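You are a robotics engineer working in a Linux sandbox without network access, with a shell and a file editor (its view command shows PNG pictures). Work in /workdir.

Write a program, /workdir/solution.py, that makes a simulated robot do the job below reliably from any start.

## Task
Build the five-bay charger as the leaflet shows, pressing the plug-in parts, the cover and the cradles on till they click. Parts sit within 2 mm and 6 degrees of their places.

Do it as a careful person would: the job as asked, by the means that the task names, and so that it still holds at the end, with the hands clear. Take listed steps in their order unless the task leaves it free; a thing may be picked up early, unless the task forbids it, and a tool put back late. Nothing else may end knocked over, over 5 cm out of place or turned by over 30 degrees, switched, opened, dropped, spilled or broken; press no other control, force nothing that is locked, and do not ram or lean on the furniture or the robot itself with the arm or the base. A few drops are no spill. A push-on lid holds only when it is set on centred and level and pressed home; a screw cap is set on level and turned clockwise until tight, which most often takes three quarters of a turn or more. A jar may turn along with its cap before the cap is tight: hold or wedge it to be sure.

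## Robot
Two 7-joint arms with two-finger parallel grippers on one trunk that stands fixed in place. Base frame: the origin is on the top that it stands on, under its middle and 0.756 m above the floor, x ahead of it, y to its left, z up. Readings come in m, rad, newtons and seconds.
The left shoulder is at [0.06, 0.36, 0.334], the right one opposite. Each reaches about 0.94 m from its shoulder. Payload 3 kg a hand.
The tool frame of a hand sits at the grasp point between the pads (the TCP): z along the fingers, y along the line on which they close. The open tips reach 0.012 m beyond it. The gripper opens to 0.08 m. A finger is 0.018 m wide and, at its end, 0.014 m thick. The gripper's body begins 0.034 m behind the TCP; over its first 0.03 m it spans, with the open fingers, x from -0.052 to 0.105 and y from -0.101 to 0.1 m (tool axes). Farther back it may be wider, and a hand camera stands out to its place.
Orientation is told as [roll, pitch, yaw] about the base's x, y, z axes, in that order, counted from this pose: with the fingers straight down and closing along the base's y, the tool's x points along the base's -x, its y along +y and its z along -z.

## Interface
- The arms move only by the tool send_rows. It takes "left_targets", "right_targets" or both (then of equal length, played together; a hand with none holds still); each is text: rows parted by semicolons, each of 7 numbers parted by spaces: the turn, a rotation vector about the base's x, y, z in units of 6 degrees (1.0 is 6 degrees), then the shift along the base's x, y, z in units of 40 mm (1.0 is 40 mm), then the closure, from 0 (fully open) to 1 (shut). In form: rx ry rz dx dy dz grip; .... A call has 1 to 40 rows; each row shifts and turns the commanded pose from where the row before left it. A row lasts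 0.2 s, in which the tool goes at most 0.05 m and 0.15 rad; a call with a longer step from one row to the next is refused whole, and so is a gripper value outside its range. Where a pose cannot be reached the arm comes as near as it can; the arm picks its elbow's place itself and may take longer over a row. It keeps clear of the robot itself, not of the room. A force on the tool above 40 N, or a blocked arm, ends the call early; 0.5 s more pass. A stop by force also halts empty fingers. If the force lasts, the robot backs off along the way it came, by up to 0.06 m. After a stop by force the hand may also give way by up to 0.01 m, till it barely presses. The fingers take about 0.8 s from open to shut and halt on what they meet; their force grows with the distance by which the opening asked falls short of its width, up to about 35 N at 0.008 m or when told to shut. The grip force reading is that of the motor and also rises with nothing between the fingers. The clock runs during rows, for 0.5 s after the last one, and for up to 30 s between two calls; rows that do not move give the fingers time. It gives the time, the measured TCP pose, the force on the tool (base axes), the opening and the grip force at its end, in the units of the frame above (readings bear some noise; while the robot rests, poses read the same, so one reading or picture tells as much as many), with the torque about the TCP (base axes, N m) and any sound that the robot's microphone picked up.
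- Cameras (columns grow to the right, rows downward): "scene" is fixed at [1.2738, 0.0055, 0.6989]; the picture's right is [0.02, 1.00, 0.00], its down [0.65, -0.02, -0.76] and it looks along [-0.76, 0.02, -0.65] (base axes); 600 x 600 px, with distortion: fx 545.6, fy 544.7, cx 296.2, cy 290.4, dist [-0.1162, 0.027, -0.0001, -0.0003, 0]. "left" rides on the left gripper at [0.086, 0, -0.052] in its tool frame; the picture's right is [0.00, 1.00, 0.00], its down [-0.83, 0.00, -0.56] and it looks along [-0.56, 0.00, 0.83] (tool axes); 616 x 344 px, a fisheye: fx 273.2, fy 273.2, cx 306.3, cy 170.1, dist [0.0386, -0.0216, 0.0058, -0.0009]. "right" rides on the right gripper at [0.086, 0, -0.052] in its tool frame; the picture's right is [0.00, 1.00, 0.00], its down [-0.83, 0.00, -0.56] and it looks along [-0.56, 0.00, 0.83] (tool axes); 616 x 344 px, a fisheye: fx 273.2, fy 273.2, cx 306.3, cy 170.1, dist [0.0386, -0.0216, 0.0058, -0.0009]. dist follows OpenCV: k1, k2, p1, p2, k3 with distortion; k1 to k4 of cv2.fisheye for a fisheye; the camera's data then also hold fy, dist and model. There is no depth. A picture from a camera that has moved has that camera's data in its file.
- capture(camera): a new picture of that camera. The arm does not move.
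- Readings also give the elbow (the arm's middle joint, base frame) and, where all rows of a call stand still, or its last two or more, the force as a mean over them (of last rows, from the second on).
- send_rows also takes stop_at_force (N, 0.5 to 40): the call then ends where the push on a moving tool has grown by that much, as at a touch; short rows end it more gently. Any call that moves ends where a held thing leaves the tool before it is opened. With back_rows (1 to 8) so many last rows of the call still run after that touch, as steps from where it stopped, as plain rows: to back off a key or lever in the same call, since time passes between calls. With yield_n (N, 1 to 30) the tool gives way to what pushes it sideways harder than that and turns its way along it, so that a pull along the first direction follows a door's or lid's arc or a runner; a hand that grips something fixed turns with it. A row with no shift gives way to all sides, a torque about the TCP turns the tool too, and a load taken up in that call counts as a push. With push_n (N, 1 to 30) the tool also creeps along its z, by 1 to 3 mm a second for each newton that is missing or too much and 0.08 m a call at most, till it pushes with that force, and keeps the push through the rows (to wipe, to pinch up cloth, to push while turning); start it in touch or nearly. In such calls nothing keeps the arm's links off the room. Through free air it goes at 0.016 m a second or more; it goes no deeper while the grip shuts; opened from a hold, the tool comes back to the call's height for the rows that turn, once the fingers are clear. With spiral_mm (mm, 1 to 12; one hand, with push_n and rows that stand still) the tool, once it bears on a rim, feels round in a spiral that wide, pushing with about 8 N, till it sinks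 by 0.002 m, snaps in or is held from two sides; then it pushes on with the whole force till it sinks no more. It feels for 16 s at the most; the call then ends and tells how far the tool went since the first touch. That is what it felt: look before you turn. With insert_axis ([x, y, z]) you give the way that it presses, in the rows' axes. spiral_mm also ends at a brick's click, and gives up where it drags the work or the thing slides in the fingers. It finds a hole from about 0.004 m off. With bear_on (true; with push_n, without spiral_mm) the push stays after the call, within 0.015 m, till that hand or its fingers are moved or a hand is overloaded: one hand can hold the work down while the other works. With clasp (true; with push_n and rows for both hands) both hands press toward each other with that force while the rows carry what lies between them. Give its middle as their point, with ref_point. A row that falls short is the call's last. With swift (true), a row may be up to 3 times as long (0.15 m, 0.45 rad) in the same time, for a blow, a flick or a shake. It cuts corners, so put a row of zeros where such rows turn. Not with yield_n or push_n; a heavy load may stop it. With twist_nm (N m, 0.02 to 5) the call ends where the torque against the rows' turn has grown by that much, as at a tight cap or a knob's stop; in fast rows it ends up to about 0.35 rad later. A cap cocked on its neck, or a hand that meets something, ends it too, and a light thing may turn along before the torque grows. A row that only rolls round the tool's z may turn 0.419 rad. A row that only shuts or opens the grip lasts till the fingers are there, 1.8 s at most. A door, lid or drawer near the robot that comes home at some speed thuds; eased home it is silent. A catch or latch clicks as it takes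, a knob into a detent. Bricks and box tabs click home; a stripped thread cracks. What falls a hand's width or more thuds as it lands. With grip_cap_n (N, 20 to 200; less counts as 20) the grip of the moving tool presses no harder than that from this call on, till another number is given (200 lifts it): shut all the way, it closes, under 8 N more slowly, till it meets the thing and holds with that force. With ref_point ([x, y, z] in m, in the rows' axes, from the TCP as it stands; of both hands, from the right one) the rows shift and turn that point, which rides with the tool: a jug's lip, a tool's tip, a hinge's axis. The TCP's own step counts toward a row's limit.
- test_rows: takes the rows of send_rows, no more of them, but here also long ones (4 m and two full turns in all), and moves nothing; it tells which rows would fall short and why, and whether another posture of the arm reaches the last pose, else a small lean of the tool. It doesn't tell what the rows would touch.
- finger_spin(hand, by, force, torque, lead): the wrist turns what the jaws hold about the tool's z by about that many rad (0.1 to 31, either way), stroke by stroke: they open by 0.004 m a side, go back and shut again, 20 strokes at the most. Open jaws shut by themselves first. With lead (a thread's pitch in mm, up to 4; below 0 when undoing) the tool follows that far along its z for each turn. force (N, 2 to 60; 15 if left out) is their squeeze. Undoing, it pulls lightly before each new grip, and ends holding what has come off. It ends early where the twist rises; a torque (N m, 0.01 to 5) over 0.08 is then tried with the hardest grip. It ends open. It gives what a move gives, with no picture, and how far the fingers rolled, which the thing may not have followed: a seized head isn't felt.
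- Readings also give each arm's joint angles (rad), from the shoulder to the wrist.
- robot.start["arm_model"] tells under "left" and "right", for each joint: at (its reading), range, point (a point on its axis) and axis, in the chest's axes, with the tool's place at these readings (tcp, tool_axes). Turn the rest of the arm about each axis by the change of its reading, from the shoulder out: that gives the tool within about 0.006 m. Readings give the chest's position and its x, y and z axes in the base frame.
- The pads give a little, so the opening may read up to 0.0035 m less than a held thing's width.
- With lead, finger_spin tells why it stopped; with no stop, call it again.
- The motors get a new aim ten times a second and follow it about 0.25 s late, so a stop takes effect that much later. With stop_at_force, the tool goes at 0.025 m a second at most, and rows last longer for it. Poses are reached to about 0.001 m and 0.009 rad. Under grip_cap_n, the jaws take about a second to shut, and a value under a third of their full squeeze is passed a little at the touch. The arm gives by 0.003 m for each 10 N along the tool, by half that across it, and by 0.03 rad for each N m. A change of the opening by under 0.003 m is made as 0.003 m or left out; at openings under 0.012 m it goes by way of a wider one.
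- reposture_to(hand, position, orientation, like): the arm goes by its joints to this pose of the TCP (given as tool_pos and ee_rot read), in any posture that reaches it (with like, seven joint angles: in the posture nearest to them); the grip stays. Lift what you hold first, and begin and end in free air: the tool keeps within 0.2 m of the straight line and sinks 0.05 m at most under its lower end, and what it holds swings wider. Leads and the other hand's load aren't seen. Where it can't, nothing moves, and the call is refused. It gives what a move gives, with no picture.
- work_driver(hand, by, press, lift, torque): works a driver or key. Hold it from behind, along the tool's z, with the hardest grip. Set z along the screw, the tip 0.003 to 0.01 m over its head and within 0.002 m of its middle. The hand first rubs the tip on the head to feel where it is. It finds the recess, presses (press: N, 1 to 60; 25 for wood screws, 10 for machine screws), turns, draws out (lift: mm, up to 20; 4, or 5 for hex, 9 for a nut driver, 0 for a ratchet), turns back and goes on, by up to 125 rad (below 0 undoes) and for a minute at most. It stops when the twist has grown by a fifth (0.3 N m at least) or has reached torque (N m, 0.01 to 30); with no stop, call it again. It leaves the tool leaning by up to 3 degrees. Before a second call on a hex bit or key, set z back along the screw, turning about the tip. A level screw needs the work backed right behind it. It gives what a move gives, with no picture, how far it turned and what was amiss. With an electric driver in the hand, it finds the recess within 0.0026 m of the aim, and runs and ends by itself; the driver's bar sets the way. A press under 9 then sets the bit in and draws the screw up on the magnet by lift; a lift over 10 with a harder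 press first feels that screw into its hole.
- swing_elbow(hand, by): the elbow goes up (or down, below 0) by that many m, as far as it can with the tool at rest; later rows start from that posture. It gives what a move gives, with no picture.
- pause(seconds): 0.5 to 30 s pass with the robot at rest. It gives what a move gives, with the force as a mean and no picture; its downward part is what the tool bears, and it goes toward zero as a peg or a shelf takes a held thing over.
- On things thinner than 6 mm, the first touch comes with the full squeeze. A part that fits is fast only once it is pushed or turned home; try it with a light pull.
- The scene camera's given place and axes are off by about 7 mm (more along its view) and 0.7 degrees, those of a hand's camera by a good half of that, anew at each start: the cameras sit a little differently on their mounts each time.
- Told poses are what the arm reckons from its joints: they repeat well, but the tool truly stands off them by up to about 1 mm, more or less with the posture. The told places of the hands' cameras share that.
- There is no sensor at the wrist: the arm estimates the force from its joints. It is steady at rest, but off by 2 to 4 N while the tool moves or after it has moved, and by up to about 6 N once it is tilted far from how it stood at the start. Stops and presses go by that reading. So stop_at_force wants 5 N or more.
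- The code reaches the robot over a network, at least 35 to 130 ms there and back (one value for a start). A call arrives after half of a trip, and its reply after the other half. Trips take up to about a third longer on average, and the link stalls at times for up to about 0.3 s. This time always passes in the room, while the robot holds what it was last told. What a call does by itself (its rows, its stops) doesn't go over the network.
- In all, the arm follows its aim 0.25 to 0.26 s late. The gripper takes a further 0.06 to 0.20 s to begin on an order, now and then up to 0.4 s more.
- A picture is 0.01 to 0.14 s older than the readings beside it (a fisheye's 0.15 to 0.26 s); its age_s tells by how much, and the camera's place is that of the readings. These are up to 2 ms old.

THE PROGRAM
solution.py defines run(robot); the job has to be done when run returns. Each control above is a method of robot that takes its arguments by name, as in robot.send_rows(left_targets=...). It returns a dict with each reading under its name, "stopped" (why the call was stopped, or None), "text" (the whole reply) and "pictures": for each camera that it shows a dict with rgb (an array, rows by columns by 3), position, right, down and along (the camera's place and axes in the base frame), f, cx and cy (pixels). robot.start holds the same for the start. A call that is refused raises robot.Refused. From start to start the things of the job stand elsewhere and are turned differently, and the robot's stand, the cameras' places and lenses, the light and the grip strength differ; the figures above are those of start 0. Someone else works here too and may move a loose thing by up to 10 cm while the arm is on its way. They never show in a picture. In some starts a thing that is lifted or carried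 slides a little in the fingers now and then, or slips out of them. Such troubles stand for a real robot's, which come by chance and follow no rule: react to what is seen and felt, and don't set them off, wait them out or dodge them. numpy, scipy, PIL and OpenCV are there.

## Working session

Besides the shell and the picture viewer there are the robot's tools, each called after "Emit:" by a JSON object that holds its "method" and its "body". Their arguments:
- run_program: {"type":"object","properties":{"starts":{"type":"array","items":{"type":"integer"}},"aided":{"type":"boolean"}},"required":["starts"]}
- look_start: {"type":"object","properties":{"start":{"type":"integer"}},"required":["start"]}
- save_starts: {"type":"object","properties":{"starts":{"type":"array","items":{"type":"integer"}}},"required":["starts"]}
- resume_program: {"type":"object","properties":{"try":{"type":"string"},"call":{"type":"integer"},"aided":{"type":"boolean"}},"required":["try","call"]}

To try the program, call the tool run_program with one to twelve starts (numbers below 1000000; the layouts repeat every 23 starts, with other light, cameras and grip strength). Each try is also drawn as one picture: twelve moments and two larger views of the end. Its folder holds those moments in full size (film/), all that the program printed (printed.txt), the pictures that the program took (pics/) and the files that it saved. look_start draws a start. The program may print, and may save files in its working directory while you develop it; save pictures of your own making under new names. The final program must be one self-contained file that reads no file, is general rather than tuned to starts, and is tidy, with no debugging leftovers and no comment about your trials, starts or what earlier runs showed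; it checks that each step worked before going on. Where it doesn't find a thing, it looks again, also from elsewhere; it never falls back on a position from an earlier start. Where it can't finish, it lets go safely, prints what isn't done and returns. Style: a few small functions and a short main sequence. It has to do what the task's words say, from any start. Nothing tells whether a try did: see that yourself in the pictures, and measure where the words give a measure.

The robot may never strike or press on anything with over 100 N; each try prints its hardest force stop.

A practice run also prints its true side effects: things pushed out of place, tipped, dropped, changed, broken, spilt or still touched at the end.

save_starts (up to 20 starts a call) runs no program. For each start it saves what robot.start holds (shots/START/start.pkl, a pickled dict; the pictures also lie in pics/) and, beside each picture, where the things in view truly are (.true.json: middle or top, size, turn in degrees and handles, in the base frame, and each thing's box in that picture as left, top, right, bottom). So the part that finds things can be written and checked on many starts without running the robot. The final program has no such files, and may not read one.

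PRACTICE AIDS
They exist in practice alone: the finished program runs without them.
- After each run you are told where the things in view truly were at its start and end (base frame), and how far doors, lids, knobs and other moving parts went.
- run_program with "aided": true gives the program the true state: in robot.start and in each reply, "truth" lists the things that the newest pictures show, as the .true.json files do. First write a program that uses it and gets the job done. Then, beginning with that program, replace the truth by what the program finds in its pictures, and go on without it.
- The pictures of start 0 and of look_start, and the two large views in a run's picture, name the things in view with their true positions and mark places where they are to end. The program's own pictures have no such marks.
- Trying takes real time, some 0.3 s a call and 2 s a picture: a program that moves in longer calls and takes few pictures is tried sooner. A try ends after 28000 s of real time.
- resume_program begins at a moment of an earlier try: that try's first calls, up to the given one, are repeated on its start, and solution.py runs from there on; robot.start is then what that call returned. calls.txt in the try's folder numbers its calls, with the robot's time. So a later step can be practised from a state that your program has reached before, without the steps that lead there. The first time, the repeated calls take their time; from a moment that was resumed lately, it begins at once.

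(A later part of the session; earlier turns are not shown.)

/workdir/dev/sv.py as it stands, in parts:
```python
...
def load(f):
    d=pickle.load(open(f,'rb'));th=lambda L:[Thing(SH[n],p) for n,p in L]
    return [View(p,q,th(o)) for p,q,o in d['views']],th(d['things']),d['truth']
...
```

```bash
cd /workdir && ls runs/033_start2317 runs/033_start2317/film; cat runs/033_start2317/printed.txt; ls shots | head -50; cat dev/lg.py; cat dev/plan2.py; cat tab.py
```

```text
runs/033_start2317:
calls.txt
film
film.png
pics
printed.txt
solution.py

runs/033_start2317/film:
00_0s.png
01_44s.png
02_105s.png
03_174s.png
04_272s.png
05_428s.png
06_722s.png
07_954s.png
08_1202s.png
09_1530s.png
10_1788s.png
11_2196s.png
Setback: the fingers missed the ballast bar.
Setback: no loose ballast bar is to be seen.
Setback: no loose ballast bar is to be seen.
Setback: no loose ballast bar is to be seen.
Setback: no loose ballast bar is to be seen.
Setback: the fingers missed the ballast bar.
Setback: no loose ballast bar is to be seen.
Setback: there is no way to grip the ballast bar.
Setback: the fingers missed the ballast bar.
Stopped, as a ballast bar could not be built in. Not built in: 1 ballast bar, 1 circuit board, 1 controller module, 5 contact block, 1 cover, 5 cradle.
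0
1
10
11
12
13
14
15
16
17
18
19
2
20
21
22
23
24
25
26
27
28
29
3
30
31
32
33
34
35
36
37
38
39
4
5
6
7
8
9
exec(open('/workdir/dev/dv.py').read())
I=np.eye(4);SH={x.name:x for x in (*LANDMARKS,*NAMES.values(),LEAFLET,TABLE,OUT_OF_BOUNDS,STAND)};SH["pole between the arms"]=STAND
class Log:
    def __init__(s,run): s.dir=glob.glob(f'/workdir/runs/{run}'+('' if '_' in run else '*'))[0];s.L,s.V=pickle.load(open(s.dir+'/log.pkl','rb'))
    def pic(s,i): p=list(s.L[i][2]['pictures'].values())[0];return {**p,'rgb':cv2.imdecode(p['rgb'],1)}
    def th(s,i,*ks): return [Thing(SH[n],f) for k in ks for n,f in s.V[i][k]]
    def things(s,i): return s.th(i,'marks','built','loose')
    def held(s,i,v): return placed(v.pose@inv(s.V[i]['mount']),s.th(i,'load'))
    def view(s,i,anch=True):
        d=s.V[i];v=View(s.pic(i),d['pose'],gripper(inv(d['mount']),d['opening']))
        if anch: T=s.things(i);anchor(v,T[:3],spread(.12,.5),T+s.held(i,v))
        return v
    def last(s,i,n=3): return [k for k in s.V if k<=i][-n:]
    def views(s,i,n=3): return [s.view(k) for k in s.last(i,n)]
    def truth(s,i,name=''):
        K=s.V[s.last(i,1)[0]]['kit']
        return [(t['name'].split()[-1],apply(inv(K),np.array(t['centre'])*1000).round(1),round(t['yaw']-np.arctan2(K[1,0],K[0,0])/DEG),t['tilt']) for t in s.L[i][2].get('truth',[]) if name in t['name']]
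    def bench(s,i):
        class R: start=s.L[0][2];Refused=KeyError
        k=s.last(i,1)[0];b=Bench(R);d=s.V[k];b.kit=d['kit'];b.loose,b.built,b.room,b.landmarks=[s.th(k,x) for x in('loose','built','room','marks')]
        b.workers=[b.arms[x=='right'] for x in d['workers']]
        r=[l[2] for l in s.L[:i+1] if 'left_tool_pos' in l[2]][-1]
        for a in b.arms: a.read({**r,'stopped':None})
        return b
def sheet(ims,n=3,f='v/a.png'):
    ims=list(ims);ims+=[ims[0]*0]*(-len(ims)%n);cv2.imwrite('/workdir/'+f,np.vstack([np.hstack(ims[i:i+n]) for i in range(0,len(ims),n)]))
# plans for all layouts from truth (level poses only), leaflet at its nearest
exec(open('/workdir/dev/dv.py').read());I=np.eye(4)
PARTS=(INLET,BAR,BOARD,MODULE,BLOCK,COVER,CRADLE);N=[]
def note(*a): N.append(a)
_st=stations
def stations(*a):
    global FR
    FR=_st(*a);return FR
for s in map(int,sys.argv[1:]):
    F=Fake(s);b=Bench(F);T=truth_of(s);b.kit=K=kit_truth(T);b.workers=sorted(b.arms,key=lambda a:norm(a.pivots[0]-b.kit[:3,3]))
    p=F.start['pictures']['scene'];k=find_kit(View(p,told_pose(p)))[1];sc,lf=find_leaflet(View(p,inv(k)@told_pose(p)))
    b.room=[lf,Thing(TABLE,I),Thing(OUT_OF_BOUNDS,I),Thing(STAND,inv(b.kit))]
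    for t in T:
        p=NAMES[t['name'].split()[-1]];c=apply(inv(K),np.array(t['centre'])*1000);f=lying(p,Z if t['tilt']<45 else Y if t['tilt']<135 else -Z,t['yaw']*DEG-np.arctan2(K[1,0],K[0,0]))
        if p.radius<100: c[2]=max(c[2],(0 if c[2]-(p.high-p.low).min()/2>-4 else -9)-apply(f,p.hull)[:,2].min())
        b.loose.append(Thing(p,pose(c)@f))
    if s in SETS: b.loose=[Thing([p for p in PARTS if p.name==n][0],f) for n,f in pickle.load(open(f'/workdir/dev/found{s}.pkl','rb'))]
    t=time.time();print('==',s,b.workers[0].side,end='')
    for part in PARTS:
        if part not in (MODULE,BLOCK,COVER):
            if part is not CRADLE: b.loose=[t for t in b.loose if t.shape is not part];b.built+=[Thing(part,x) for x in part.seats]
            continue
        print(' ',part.name[-6:],end=' ')
        for th in sorted([t for t in b.loose if t.shape is part],key=lambda t:norm(t.middle)):
            o=''
            for k in range(6):
                try: m=plan(b,th,[x@w for x in b.free_seats(part) for w in part.twins],0);a,goal=m.arm,m.goal;seat=min(part.seats,key=lambda x:norm(goal[:3,3]-x[:3,3]))
                except Trouble as e: o+='FAIL%s'%th.middle.round();seat=b.free_seats(part)[0];break
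                n=N[-1];o+=('%.0f'%n[1] if k==0 else '')+a.side[0]+('T%d'%n[6] if n[6] else '');th.pose=goal
                if norm(goal[:3,3]-seat[:3,3])<1: break
                th.pose=min(FR[0],key=lambda f:norm(offset(f,goal)*(9,9,9,1,1,1)));o+='N'*int(th.pose[2,3]==8)
            print(o+('w%d'%m.width if part is COVER else ''),end=' ');th.pose=seat;b.loose.remove(th);b.built.append(th)
    print(' %.0fs'%(time.time()-t),flush=True)
import json,numpy as np,pickle,sys
for s in map(int,sys.argv[1:]):
    T={}
    for c in ['scene','left','right']:
        for t in json.load(open(f'shots/{s}/pics/000_{c}.true.json'))['things']:
            T[(t['name'],tuple(t['centre']))]=t
    T=list(T.values())
    b=[t for t in T if 'board' in t['name']][0]
    a=np.radians(b['yaw']);R=np.array([[np.cos(a),np.sin(a)],[-np.sin(a),np.cos(a)]])
    d=pickle.load(open(f'shots/{s}/start.pkl','rb'))
    print('==',s,len(T),'board',b['centre'],b['yaw'],'L',d['left_tool_pos'],'R',d['right_tool_pos'],np.round(d['left_ee_rot'],1),np.round(d['right_ee_rot'],1))
    o=''
    for t in T:
        if t is b: continue
        p=R@(np.array(t['centre'][:2])-b['centre'][:2])*1000
        o+=f"{t['name'].split()[-1][:4]}({p[0]:.0f},{p[1]:.0f},{1000*(t['centre'][2]-b['centre'][2]):.0f} y{(t['yaw']-b['yaw']+180)%360-180:.0f}"+(f" t{t['tilt']}" if t['tilt'] else '')+") "
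    print(o)
```

Emit:
{"method": "save_starts", "body": {"starts": [2317,2340,2363,2386,2326,2349,2372,2395,2323,2346,2369,2332,2355,2378,2338,2361,2384,2409,2432,2455]}}

```text
shots/2317: start.pkl, pics/000_scene.true.json, pics/000_right.true.json, pics/000_left.true.json
shots/2340: start.pkl, pics/000_scene.true.json, pics/000_right.true.json, pics/000_left.true.json
shots/2363: start.pkl, pics/000_scene.true.json, pics/000_right.true.json, pics/000_left.true.json
shots/2386: start.pkl, pics/000_scene.true.json, pics/000_right.true.json, pics/000_left.true.json
shots/2326: start.pkl, pics/000_scene.true.json, pics/000_right.true.json, pics/000_left.true.json
shots/2349: start.pkl, pics/000_scene.true.json, pics/000_right.true.json, pics/000_left.true.json
shots/2372: start.pkl, pics/000_scene.true.json, pics/000_right.true.json, pics/000_left.true.json
shots/2395: start.pkl, pics/000_scene.true.json, pics/000_right.true.json, pics/000_left.true.json
shots/2323: start.pkl, pics/000_scene.true.json, pics/000_right.true.json, pics/000_left.true.json
shots/2346: start.pkl, pics/000_scene.true.json, pics/000_right.true.json, pics/000_left.true.json
shots/2369: start.pkl, pics/000_scene.true.json, pics/000_right.true.json, pics/000_left.true.json
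shots/2332: start.pkl, pics/000_scene.true.json, pics/000_right.true.json, pics/000_left.true.json
shots/2355: start.pkl, pics/000_scene.true.json, pics/000_right.true.json, pics/000_left.true.json
shots/2378: start.pkl, pics/000_scene.true.json, pics/000_right.true.json, pics/000_left.true.json
shots/2338: start.pkl, pics/000_scene.true.json, pics/000_right.true.json, pics/000_left.true.json
shots/2361: start.pkl, pics/000_scene.true.json, pics/000_right.true.json, pics/000_left.true.json
shots/2384: start.pkl, pics/000_scene.true.json, pics/000_right.true.json, pics/000_left.true.json
shots/2409: start.pkl, pics/000_scene.true.json, pics/000_right.true.json, pics/000_left.true.json
shots/2432: start.pkl, pics/000_scene.true.json, pics/000_right.true.json, pics/000_left.true.json
shots/2455: start.pkl, pics/000_scene.true.json, pics/000_right.true.json, pics/000_left.true.json
```

```bash
cd /workdir && cat > dev/where.py <<'E'
import json,numpy as np,glob,os
rows=[]
for d in glob.glob('/workdir/shots/*'):
    s=int(os.path.basename(d));T={}
    for c in ['scene','left','right']:
        for t in json.load(open(f'{d}/pics/000_{c}.true.json'))['things']: T[(t['name'],tuple(t['centre']))]=t
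    T=list(T.values());b=[t for t in T if 'board' in t['name']][0]
    far=max(T,key=lambda t:min(np.hypot(t['centre'][0]-.06,t['centre'][1]-y) for y in(.36,-.36)))
    rows.append((s%23,s,b['centre'],b['yaw'],len(T),far['name'].split()[-1],round(min(np.hypot(far['centre'][0]-.06,far['centre'][1]-y) for y in(.36,-.36)),3)))
for r in sorted(rows): print(*r)
E
python3 dev/where.py; python3 tab.py 17 2317 2340
```

```text
0 0 [0.537, 0.138, 0.016] 37.0 16 block 0.835
0 23 [0.537, 0.138, 0.017] 37.0 16 block 0.835
0 2323 [0.537, 0.138, 0.015] 37.0 16 block 0.835
0 2346 [0.537, 0.138, 0.017] 37.0 16 block 0.835
0 2369 [0.537, 0.138, 0.017] 37.0 16 block 0.835
1 1 [0.587, 0.172, 0.014] 33.0 16 block 0.831
1 24 [0.587, 0.172, 0.017] 33.0 16 block 0.831
2 2 [0.511, 0.169, 0.019] 51.0 16 block 0.766
2 25 [0.511, 0.169, 0.02] 51.0 16 block 0.766
3 3 [0.483, -0.034, 0.012] 15.0 16 module 0.772
3 26 [0.521, 0.285, 0.018] 60.0 16 block 0.758
3 2326 [0.521, 0.285, 0.018] 60.0 16 block 0.758
3 2349 [0.521, 0.285, 0.016] 60.0 16 block 0.758
3 2372 [0.521, 0.285, 0.018] 60.0 16 block 0.758
3 2395 [0.521, 0.285, 0.016] 60.0 16 block 0.758
4 4 [0.56, 0.217, 0.02] 52.0 16 block 0.793
4 27 [0.561, 0.216, 0.02] 52.0 16 block 0.793
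5 5 [0.55, 0.161, 0.014] 38.0 16 module 0.83
5 28 [0.55, 0.161, 0.015] 38.0 16 module 0.83
6 6 [0.531, 0.126, 0.012] 41.0 16 block 0.773
6 29 [0.536, 0.197, 0.019] 41.0 16 block 0.772
7 7 [0.605, 0.159, 0.011] 36.0 16 block 0.871
7 30 [0.605, 0.159, 0.02] 36.0 16 block 0.871
8 8 [0.559, 0.232, 0.019] 55.0 16 block 0.765
8 31 [0.559, 0.232, 0.017] 55.0 16 block 0.765
9 9 [0.572, 0.206, 0.018] 36.0 16 block 0.839
9 32 [0.572, 0.206, 0.021] 36.0 16 block 0.839
9 2332 [0.572, 0.206, 0.016] 36.0 16 block 0.839
9 2355 [0.572, 0.206, 0.018] 36.0 16 block 0.839
9 2378 [0.572, 0.206, 0.018] 36.0 16 block 0.839
10 10 [0.53, 0.247, 0.02] 40.0 16 block 0.762
10 33 [0.53, 0.247, 0.019] 40.0 16 block 0.762
11 11 [0.557, 0.226, 0.015] 49.0 16 block 0.773
11 34 [0.557, 0.226, 0.019] 49.0 16 block 0.773
12 12 [0.568, 0.186, 0.017] 45.0 16 module 0.847
12 35 [0.569, 0.186, 0.016] 45.0 16 module 0.847
13 13 [0.509, 0.116, 0.014] 31.0 16 block 0.828
13 36 [0.509, 0.116, 0.02] 31.0 16 block 0.828
14 14 [0.553, 0.177, 0.018] 34.0 16 module 0.877
14 37 [0.553, 0.177, 0.012] 34.0 16 module 0.877
15 15 [0.558, 0.174, 0.012] 32.0 16 block 0.873
15 38 [0.558, 0.174, 0.012] 32.0 16 block 0.873
15 2338 [0.558, 0.174, 0.018] 32.0 16 block 0.873
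15 2361 [0.558, 0.174, 0.012] 32.0 16 block 0.873
15 2384 [0.558, 0.174, 0.019] 32.0 16 block 0.873
16 16 [0.518, 0.206, 0.02] 48.0 16 block 0.734
16 39 [0.518, 0.206, 0.02] 48.0 16 block 0.734
17 17 [0.492, -0.037, 0.012] 14.0 16 block 0.864
17 2317 [0.649, -0.049, 0.016] 14.0 16 block 1.017
17 2340 [0.649, -0.049, 0.016] 14.0 16 block 1.017
17 2363 [0.649, -0.049, 0.018] 14.0 16 block 1.016
17 2386 [0.492, -0.037, 0.012] 14.0 16 block 0.864
17 2409 [0.649, -0.049, 0.02] 14.0 16 block 1.017
17 2432 [0.649, -0.049, 0.021] 14.0 16 block 1.016
17 2455 [0.649, -0.049, 0.02] 14.0 16 block 1.017
18 18 [0.59, 0.194, 0.02] 45.0 16 block 0.816
19 19 [0.54, 0.215, 0.014] 53.0 16 block 0.784
20 20 [0.567, 0.197, 0.015] 46.0 16 block 0.826
21 21 [0.565, 0.207, 0.015] 49.0 16 block 0.828
22 22 [0.53, 0.208, 0.021] 45.0 16 block 0.792
== 17 16 board [0.492, -0.037, 0.012] 14.0 L [0.5481, 0.1141, 0.2808] R [0.477, -0.276, 0.2389] [0. 0. 0.] [0. 0. 0.]
inle(-230,-167,-5 y15) bar(-174,69,-7 y-160) bar(227,105,-7 y-100) bloc(144,-154,-6 y-153 t90) bloc(249,9,-6 y41 t90) bloc(379,-14,-15 y-27 t90) bloc(188,-23,-6 y-180 t90) bloc(150,-47,-6 y-44 t90) modu(338,54,-5 y116) cove(-1,85,1 y0) crad(-180,-116,2 y0) crad(-245,-88,2 y-125) crad(-316,-116,2 y0) crad(75,-176,0 y128 t23) crad(-321,40,2 y-128) 
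== 2317 16 board [0.649, -0.049, 0.016] 14.0 L [0.5554, 0.1449, 0.288] R [0.5949, -0.2841, 0.2748] [ 0. -0.  0.] [ 0.  0. -0.]
inle(-229,-167,-5 y15) bar(-173,69,-7 y-160) bar(228,105,-7 y-100) bloc(144,-155,-6 y-153 t90) bloc(250,9,-6 y41 t90) bloc(380,-15,-15 y-27 t90) bloc(189,-24,-6 y-180 t90) bloc(151,-47,-6 y-44 t90) modu(338,53,-5 y116) cove(0,83,2 y0) crad(-179,-116,3 y0) crad(-244,-90,3 y-125) crad(-315,-116,3 y0) crad(74,-177,0 y128 t23) crad(-321,40,3 y-128) 
== 2340 16 board [0.649, -0.049, 0.016] 14.0 L [0.6504, 0.1693, 0.2476] R [0.5425, -0.3437, 0.2833] [ 0.  0. -0.] [0. 0. 0.]
inle(-229,-167,-5 y15) bar(-173,69,-7 y-160) bar(228,105,-7 y-100) bloc(144,-155,-6 y-153 t90) bloc(250,9,-6 y41 t90) bloc(380,-15,-15 y-27 t90) bloc(189,-24,-6 y-180 t90) bloc(151,-47,-6 y-44 t90) modu(338,53,-5 y116) cove(0,83,2 y0) crad(-179,-116,3 y0) crad(-244,-90,3 y-125) crad(-315,-116,3 y0) crad(74,-177,0 y128 t23) crad(-321,40,3 y-128) 
```

View /workdir/runs/033_start2317/film.png

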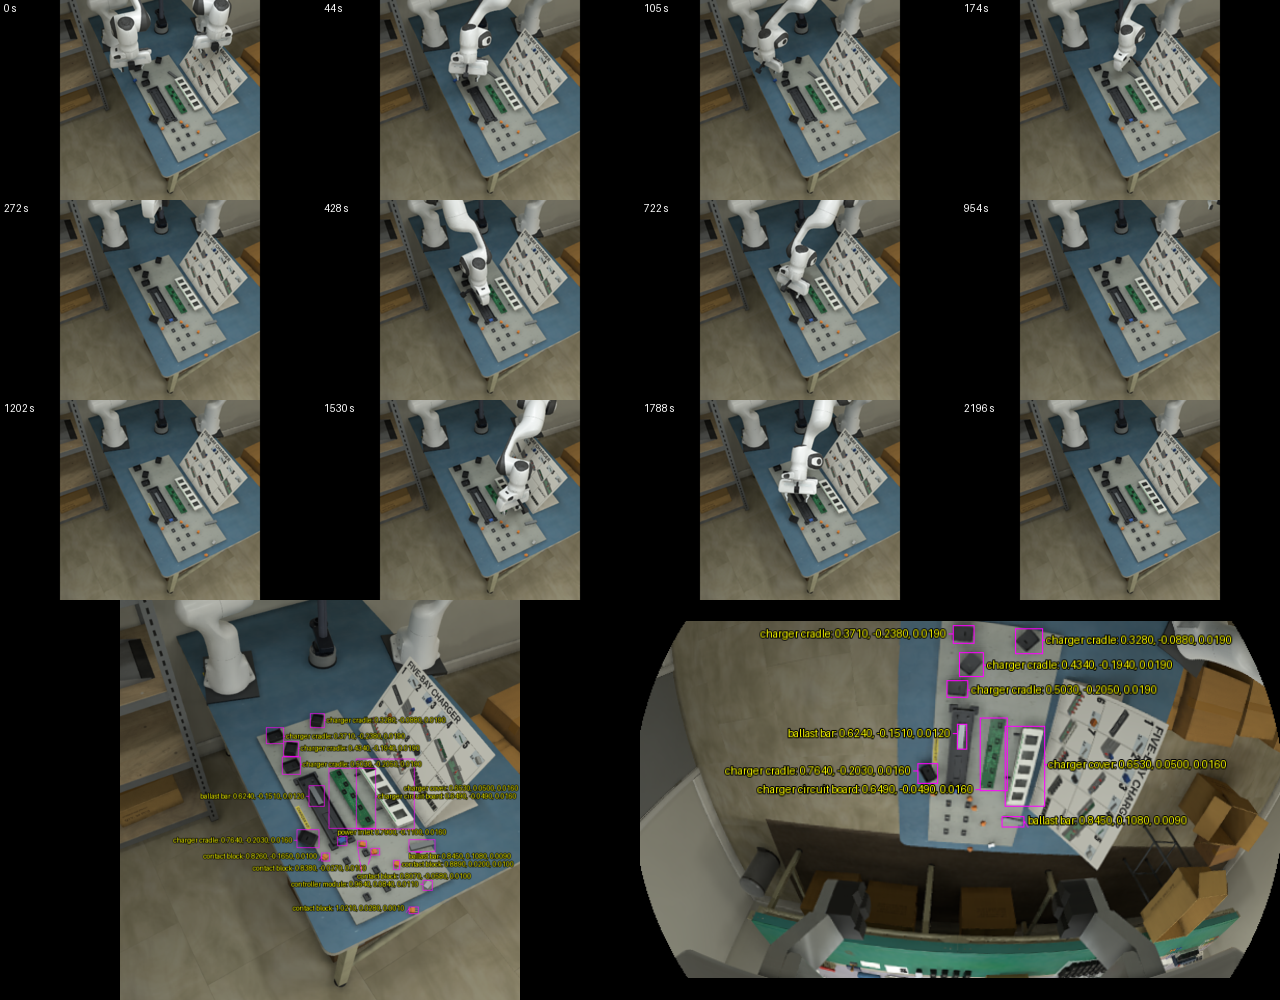

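```bash
cd /workdir; cat src/10_geometry.py src/20_models.py
```

```text
"""Build the five-bay charger.

Lengths are in mm, angles in rad, and poses are 4 x 4 matrices. Every thing is a union of
boxes, which serves both to find it in the pictures and to keep the hands clear of it.
"""
import collections
import contextlib
import functools
import itertools

import cv2
import numpy as np
from scipy.ndimage import gaussian_filter, grey_opening
from scipy.optimize import least_squares
from scipy.spatial import ConvexHull
from scipy.spatial.transform import Rotation

X, Y, Z = np.eye(3)
DEG = np.pi / 180
inv, norm = np.linalg.inv, np.linalg.norm


# ---------------------------------------------------------------- geometry

def pose(place=(0, 0, 0), turn=(0, 0, 0)):
    """A pose from a place and a rotation vector or matrix."""
    out = np.eye(4)
    turn = np.asarray(turn, float)
    out[:3, :3] = turn if turn.ndim == 2 else cv2.Rodrigues(turn)[0]
    out[:3, 3] = place
    return out


def apply(frame, points):
    return np.asarray(points, float) @ frame[:3, :3].T + frame[:3, 3]


def nudged(frame, step):
    """The pose turned about its own origin by step[:3] and shifted by step[3:]."""
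    return pose(frame[:3, 3] + step[3:], pose(turn=step[:3])[:3, :3] @ frame[:3, :3])


def offset(start, end):
    """The step that nudges one pose into another."""
    turn = Rotation.from_matrix(end[:3, :3] @ start[:3, :3].T).as_rotvec()
    return np.r_[turn, end[:3, 3] - start[:3, 3]]


def raised(frame, height):
    return pose(Z * height) @ frame


def levelled(frame):
    return pose(frame[:3, 3], Z * np.arctan2(frame[1, 0], frame[0, 0]))


def unit(vectors):
    return vectors / (norm(vectors, axis=-1, keepdims=True) + 1e-12)


def box(half_x, half_y, bottom, top, x=0, y=0):
    return [[(x - half_x, x + half_x), (y - half_y, y + half_y), (bottom, top)]]


def ring(half_x, half_y, wall, bottom, top, x=0, y=0):
    """Four walls round an opening of the given half size."""
    return [part for side in (-1, 1) for part in
            box(wall / 2, half_y + wall, bottom, top, x + side * (half_x + wall / 2), y)
            + box(half_x + wall, wall / 2, bottom, top, x, y + side * (half_y + wall / 2))]


def distance(boxes, points):
    """Signed distance from each point to the nearest box."""
    flat = np.ascontiguousarray(points.reshape(-1, 3).T)
    beyond = np.maximum(boxes[:, :, :1] - flat, flat - boxes[:, :, 1:])
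    return (norm(np.maximum(beyond, 0), axis=1) + np.minimum(beyond.max(1), 0)).min(0).reshape(points.shape[:-1])


def blocked(boxes, eye, points):
    """Whether a box lies between the eye and each point."""
    sight = points - eye
    length = norm(sight, axis=1, keepdims=True)
    pace = (length / np.where(abs(sight) < 1e-9, 1e-9, sight)).astype(np.float32)
    enter, leave = 0, (length - 0.3).astype(np.float32)
    for axis in range(3):
        low, high = ((boxes[:, axis] + (0.03, -0.03) - eye[axis]).T.astype(np.float32))[:, None] * pace[:, axis, None]
        enter, leave = np.maximum(enter, np.minimum(low, high)), np.minimum(leave, np.maximum(low, high))
    return (enter < leave).any(1)


def edges_of(boxes, density):
    """Points on the outer edges of a union of boxes, each with the spans of its two faces."""
    found = []
    for limits, axis in itertools.product(boxes, range(3)):
        count = int(np.ceil(np.ptp(limits[axis]) ** 0.6 * density))
        spans = list(limits)
        spans[axis] = limits[axis, 0] + (np.arange(count) + 0.5) / count * np.ptp(limits[axis])
        found += [(*point, axis) for point in itertools.product(*spans)]
    found = np.unique(np.round(found, 3), axis=0)
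    points, ways = found[:, :3], np.eye(3)[found[:, 3].astype(int)]
    quarters = np.array([np.stack([a * np.roll(ways, 1, 1), b * np.roll(ways, 2, 1)], 1)
                         for a in (-1, 1) for b in (-1, 1)])
    probes = points + 0.02 * quarters.sum(2) + 0.011 * ways
    solid = distance(boxes, probes) < 0
    outer = np.flatnonzero(solid.sum(0) == 1)
    quarter = solid.argmax(0)[outer]
    faces, inside = quarters[quarter, outer], probes[quarter, outer]
    goes_on = [distance(boxes, inside[:, None] + faces * reach) < 0 for reach in np.arange(0.25, 10, 0.5)]
    return points[outer], faces * np.cumprod(goes_on, 0).sum(0)[..., None] / 2


def skin_of(boxes, step):
    """Points spread over the faces of boxes."""
    points = []
    for limits in boxes:
        axes = [np.linspace(*span, int(np.ceil(np.ptp(span) / step)) + 1) for span in limits]
        grid = np.stack(np.meshgrid(*axes), -1).reshape(-1, 3)
        points.append(grid[distance(limits[None], grid) > -1e-6])
    return np.concatenate(points)


# ---------------------------------------------------------------- the kit

SIGHTS = unit(skin_of(np.array(box(3, 3, -3, 3)), 1.2))


class Shape:
    """Pieces, whose edges show in a picture, and plain boxes, which only take up room."""

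    def __init__(self, name, pieces, plain=(), density=2.0, corners=None, bevel=0.0, colour=None):
        self.name, self.bevel, self.colour = name, bevel, colour
        self.boxes = np.array(sum(pieces, []) + list(plain), float)
        self.points, self.faces = map(np.concatenate, zip(*(edges_of(np.array(p, float), density) for p in pieces)))
        if corners:
            inset = corners - abs(self.points[:, :2])
            sharp = ~((inset > -0.2) & (inset < 5)).all(1)
            self.points, self.faces = self.points[sharp], self.faces[sharp]
        self.low, self.high = self.boxes[:, :, 0].min(0), self.boxes[:, :, 1].max(0)
        self.bounds = np.c_[self.low, self.high][None]
        self.middle, self.radius = (self.low + self.high) / 2, float(norm(self.high - self.low)) / 2

    def outlines(self):
        """For each of the SIGHTS, 60 of the edge points that show from there."""
        shown = [np.flatnonzero(~blocked(self.boxes, self.middle + sight * 8 * self.radius, self.points))
                 for sight in SIGHTS]
        return np.array([points[np.linspace(0, len(points) - 1, 60).astype(int)] for points in shown])


class Part(Shape):
    """A shape to be built in.

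    ups are its directions that may point up where it lies, rests those it may be set down with.
    Each of its handles is a box and the axes to grip it along. It goes depth mm into its
    seats on the shape called host, and snaps tells whether it must then be pressed till it clicks.
    """

    def __init__(self, name, colour, pieces, plain=(), *, ups, rests, handles, host, seats, depth,
                 snaps=False, twofold=False, **options):
        super().__init__(name, pieces, plain, colour=colour, **options)
        self.ups, self.rests, self.handles = unit(np.array(ups, float)), rests, handles
        self.host, self.seats, self.depth, self.snaps = host, [pose(seat) for seat in seats], depth, snaps
        self.twins = [pose(turn=Z * turn) for turn in (0, np.pi)[:1 + twofold]]
        self.overlook = 190 if self.radius > 100 else 110  # the height from which a camera measures it well
        self.solid = Shape(name, [self.bounds.tolist()], density=0.01, colour=colour)
        skin = np.unique(skin_of(self.boxes, min(6, self.radius / 4)).round(1), axis=0)
        sides = ConvexHull(skin).equations
        self.hull = skin[(skin @ sides[:, :3].T + sides[:, 3]).max(1) > -0.1]
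        self.core = skin_of(self.boxes[:1] @ [(0.7, 0.3), (0.3, 0.7)], self.radius / 4)


class Thing:
    """A shape in a pose, and how sure the pictures are of it."""

    def __init__(self, shape, frame=np.eye(4)):
        self.shape, self.pose, self.merit = shape, frame, 1.0

    @property
    def middle(self):
        return apply(self.pose, self.shape.middle)


SIDES = (-1, 1)
BAYS = (-92, -46, 0, 46, 92)
NESTS = list(itertools.product((180, 238, 296), (-15, 45)))

# The kit's frame: origin on the tray under the middle of the base, x towards the inlet's notch.
BASE = Shape("base", [
    box(1.25, 29, 0, 20, -123.75) + box(125, 29, 0, 2.5) + box(5.5, 8, 0, 5, 119.5)
    + [b for s in SIDES for b in box(125, 1.25, 0, 20, 0, s * 27.75) + box(1.25, 10.5, 0, 20, 123.75, s * 18.5)]],
    [b for s in SIDES for b in ring(35.4, 8.4, 1.5, 0, 5.5, s * 50) + box(3.5, 3.5, 0, 13, s * 103, 14)
     + box(3.5, 3.5, 0, 13, s * 103, -14) + box(1.8, 1.8, 0, 19, s * 103, -14)], 1.0, (125, 29), colour="black")
FITTINGS = Shape("stops, nests and rails on the tray", [
    [b for s in SIDES for t in SIDES
     for b in box(10.8, 3.7, 0, 7.7, s * 122.85, t * 33.9) + box(3.7, 10.8, 0, 7.7, s * 129.95, t * 26.8)],
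    [b for x, y in NESTS for b in ring(6, 4, 4, 0, 8, x, y)]],
    [b for s in SIDES for b in box(3, 26, 0, 8, s * 70, 93) + box(3, 36, 0, 4, s * 69, 177)], 1.0, colour="black")
TRAY = Shape("tray", [box(349.3, 149.25, -9, 0, 0, 75)], density=1)
LANDMARKS = (BASE, FITTINGS, TRAY)
LEAFLET = Shape("leaflet", [box(210, 152, -2, 0, 0, 152)], density=1)
TABLE = Shape("table", [box(2000, 2000, -500, -9)], density=0.01)
OUT_OF_BOUNDS = Shape("space off the table's corner", [box(400, 400, 0, 2000, -930, -640)], density=0.01)
STAND = Shape("the arms' feet and the pole between them", [box(55, 55, 0, 1200)],
              [b for s in SIDES for half in ((110, 60), (90, 90), (60, 110)) for b in box(*half, 0, 200, 60, s * 360)],
              density=0.01)

INLET = Part("power inlet", "blue",
             [box(4.08, 11, 0, 14.5, -2.92) + box(1.25, 11, 0, 14.5, 5.75) + box(7, 7.7, 0, 14.5)],
             ups=[Z, X, -X, Y], rests=[Z, X, -X, Y, -Y], handles=[(box(7, 11, 0, 14.5), [X, Y, Z])],
             host=BASE, seats=[(120.9, 0, 5)], depth=15)
BAR = Part("ballast bar", "grey", [box(35, 8, 0, 10)],
           ups=[Z, Y], rests=[Z, Y], handles=[(box(35, 8, 0, 10), [X, Y, Z])],
           host=BASE, seats=[(s * 50, 0, 2.5) for s in SIDES], depth=3, twofold=True)
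BOARD = Part("circuit board", "green",
             [box(109, 20, 0, 1.6), box(7.3, 5.3, 1.6, 8.6, -23, -11)] + [box(7.3, 5.3, 1.6, 8.6, x, 6) for x in BAYS],
             ups=[Z], rests=[], handles=[(box(7.3, 5.3, 1.6, 8.6, 0, 6), [X])],
             host=BASE, seats=[(0, 0, 13)], depth=6, density=1.2)
MODULE = Part("controller module", "grey", [box(11, 7, 0, 8), box(5, 3, -5, 0)], box(4, 2, -6, 0),
              ups=[Z, -Z, Y, X, (0, 6, 4.8), (6, 0, 6.8)], rests=[X, -X, Y, -Y, -Z],
              handles=[(box(11, 7, 0, 8), [X, Y])],
              host=BOARD, seats=[(-23, -11, 21.6)], depth=6, snaps=True, twofold=True, bevel=0.22)
BLOCK = Part("contact block", "orange",
             [box(7, 6, 0, 10), box(5, 3, -5, 0), box(0.7, 0.7, 10, 18.3, -3.25) + box(0.7, 0.7, 10, 18.3, 3.25)],
             box(4, 2, -6, 0), ups=[Y, X, Z], rests=[Y, -Y, X, -X],
             handles=[(box(7, 6, 0, 10), [X, Y]), (box(4, 0.7, -6, 18.3), [Z])],
             host=BOARD, seats=[(x, 6, 21.6) for x in BAYS], depth=6, snaps=True, twofold=True, bevel=0.22)
COVER = Part("cover", "grey",
             [ring(122.5, 26.5, 2.5, 0, 16) + [b for x in BAYS for b in ring(14, 18, 10, 14, 16, x)]
              + [b for s in SIDES for b in box(5, 28, 14, 16, s * 119)]],
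             [b for s in SIDES for b in box(120, 0.7, -4, 0, 0, s * 25.5)],
             ups=[Z], rests=[], handles=[(box(32, 10, 14, 16), [X]), (box(10, 29, 0, 16), [Y])],
             host=BASE, seats=[(0, 0, 20)], depth=4, snaps=True, density=1.2, corners=(125, 29))
STRIPE = np.linspace((-105, -26, 16), (105, -26, 16))  # the green line along the front of the cover
CRADLE = Part("cradle", "black", [ring(16.5, 21.5, 2.5, 0, 12.5) + box(19, 24, 0, 2) + box(16, 1.25, 0, 23, 0, 22.75)],
              box(13.7, 17.7, -6, 0), ups=[Z, X, -X, Y, -Y, (0, 1, -4.4)], rests=[Z, X, -X, Y, -Y],
              handles=[(box(19, 24, 0, 12.5), [X, Y])],
              host=COVER, seats=[(x, 0, 36) for x in BAYS], depth=6, snaps=True, corners=(19, 24))

# The hand, in the tool's frame; a finger's frame lies on its pad.
MOUNT = pose((86, 0, -52), -Y * 34.16 * DEG) @ pose(turn=Z * 90 * DEG)
FINGER = Shape("finger", [box(8.85, 4.75, -5.6, 9.4, 0, 4.75), box(8.85, 2.4, -5.6, 9.4, 0, 11.9)],
               box(5, 7, 9.4, 11.5, 0, 7.2) + box(9.5, 6, -15, -6.5, 0, 15) + box(10.5, 7, -36, -15, 0, 20))
PALM = Shape("palm", [box(14, 101, -50, -34) + box(21, 102, -70, -50) + box(28, 103, -100, -70)
                      + box(15, 16, -82, -45, -37) + box(40, 12, -100, -70, 60)], density=0.01)
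CLAW = Shape("room that a finger takes", [box(8.75, 7.25, -6.5, 12, 0, 7.25)], FINGER.boxes[-2:].tolist(), 0.01)
CAMERA = Shape("camera", [box(12, 12, -25, -1)], density=0.01)


def fingers(opening, shape=CLAW):
    return [Thing(shape, pose(turn=Z * turn) @ pose(Y * opening / 2)) for turn in (0, np.pi)]


def placed(frame, things):
    return [Thing(thing.shape, frame @ thing.pose) for thing in things]


WRIST = [Thing(PALM), Thing(CAMERA, MOUNT)]


def gaps(points, things, limit):
    """The distance from each point to the nearest of the things, or the limit if that is less."""
    found = np.full(points.shape[:-1], float(limit))
    for thing in things:
        local = apply(inv(thing.pose), points)
        near = distance(thing.shape.bounds, local) < limit
        found[near] = np.minimum(found[near], distance(thing.shape.boxes, local[near]))
    return found


def room_for(riders, frames, things, limit):
    """For each frame, the least gap between the things and those that ride on it, or the limit if that is less."""
    boxes = frames[:, None] @ [rider.pose @ pose(limits.mean(1)) for rider in riders for limits in rider.shape.boxes]
    halves = np.concatenate([np.ptp(rider.shape.boxes, axis=2) / 2 for rider in riders])
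    found = np.full(len(frames), float(limit))
    centres, radii = boxes[..., :3, 3].copy(), norm(halves, axis=1) + limit
    for thing in things:
        back, sizes = inv(thing.pose), np.ptp(thing.shape.boxes, axis=2) / 2
        frame, n = np.nonzero(distance(thing.shape.bounds, apply(back, centres)) < radii)
        local = back @ boxes[frame, n]
        spans, middles = local[:, :3, :3] * halves[n, None], thing.shape.boxes.mean(2)
        b, a = np.nonzero(np.all([abs(local[:, i, 3] - middles[:, i, None]) - sizes[:, i, None]
                                  < abs(spans[:, i]) @ np.ones(3) + limit for i in range(3)], 0))
        own = local[a, :3, :3].mT
        axes = unit(np.hstack([own, own * 0 + np.eye(3)] + [own @ np.cross(np.eye(3), axis) for axis in (X, Y, Z)]))
        gap = abs(axes @ (local[a, :3, 3] - middles[b])[..., None]) - abs(axes) @ sizes[b, :, None]
        np.minimum.at(found, frame[a], (gap[..., 0] - abs(axes @ spans[a]) @ np.ones(3)).max(1))
    return found
```

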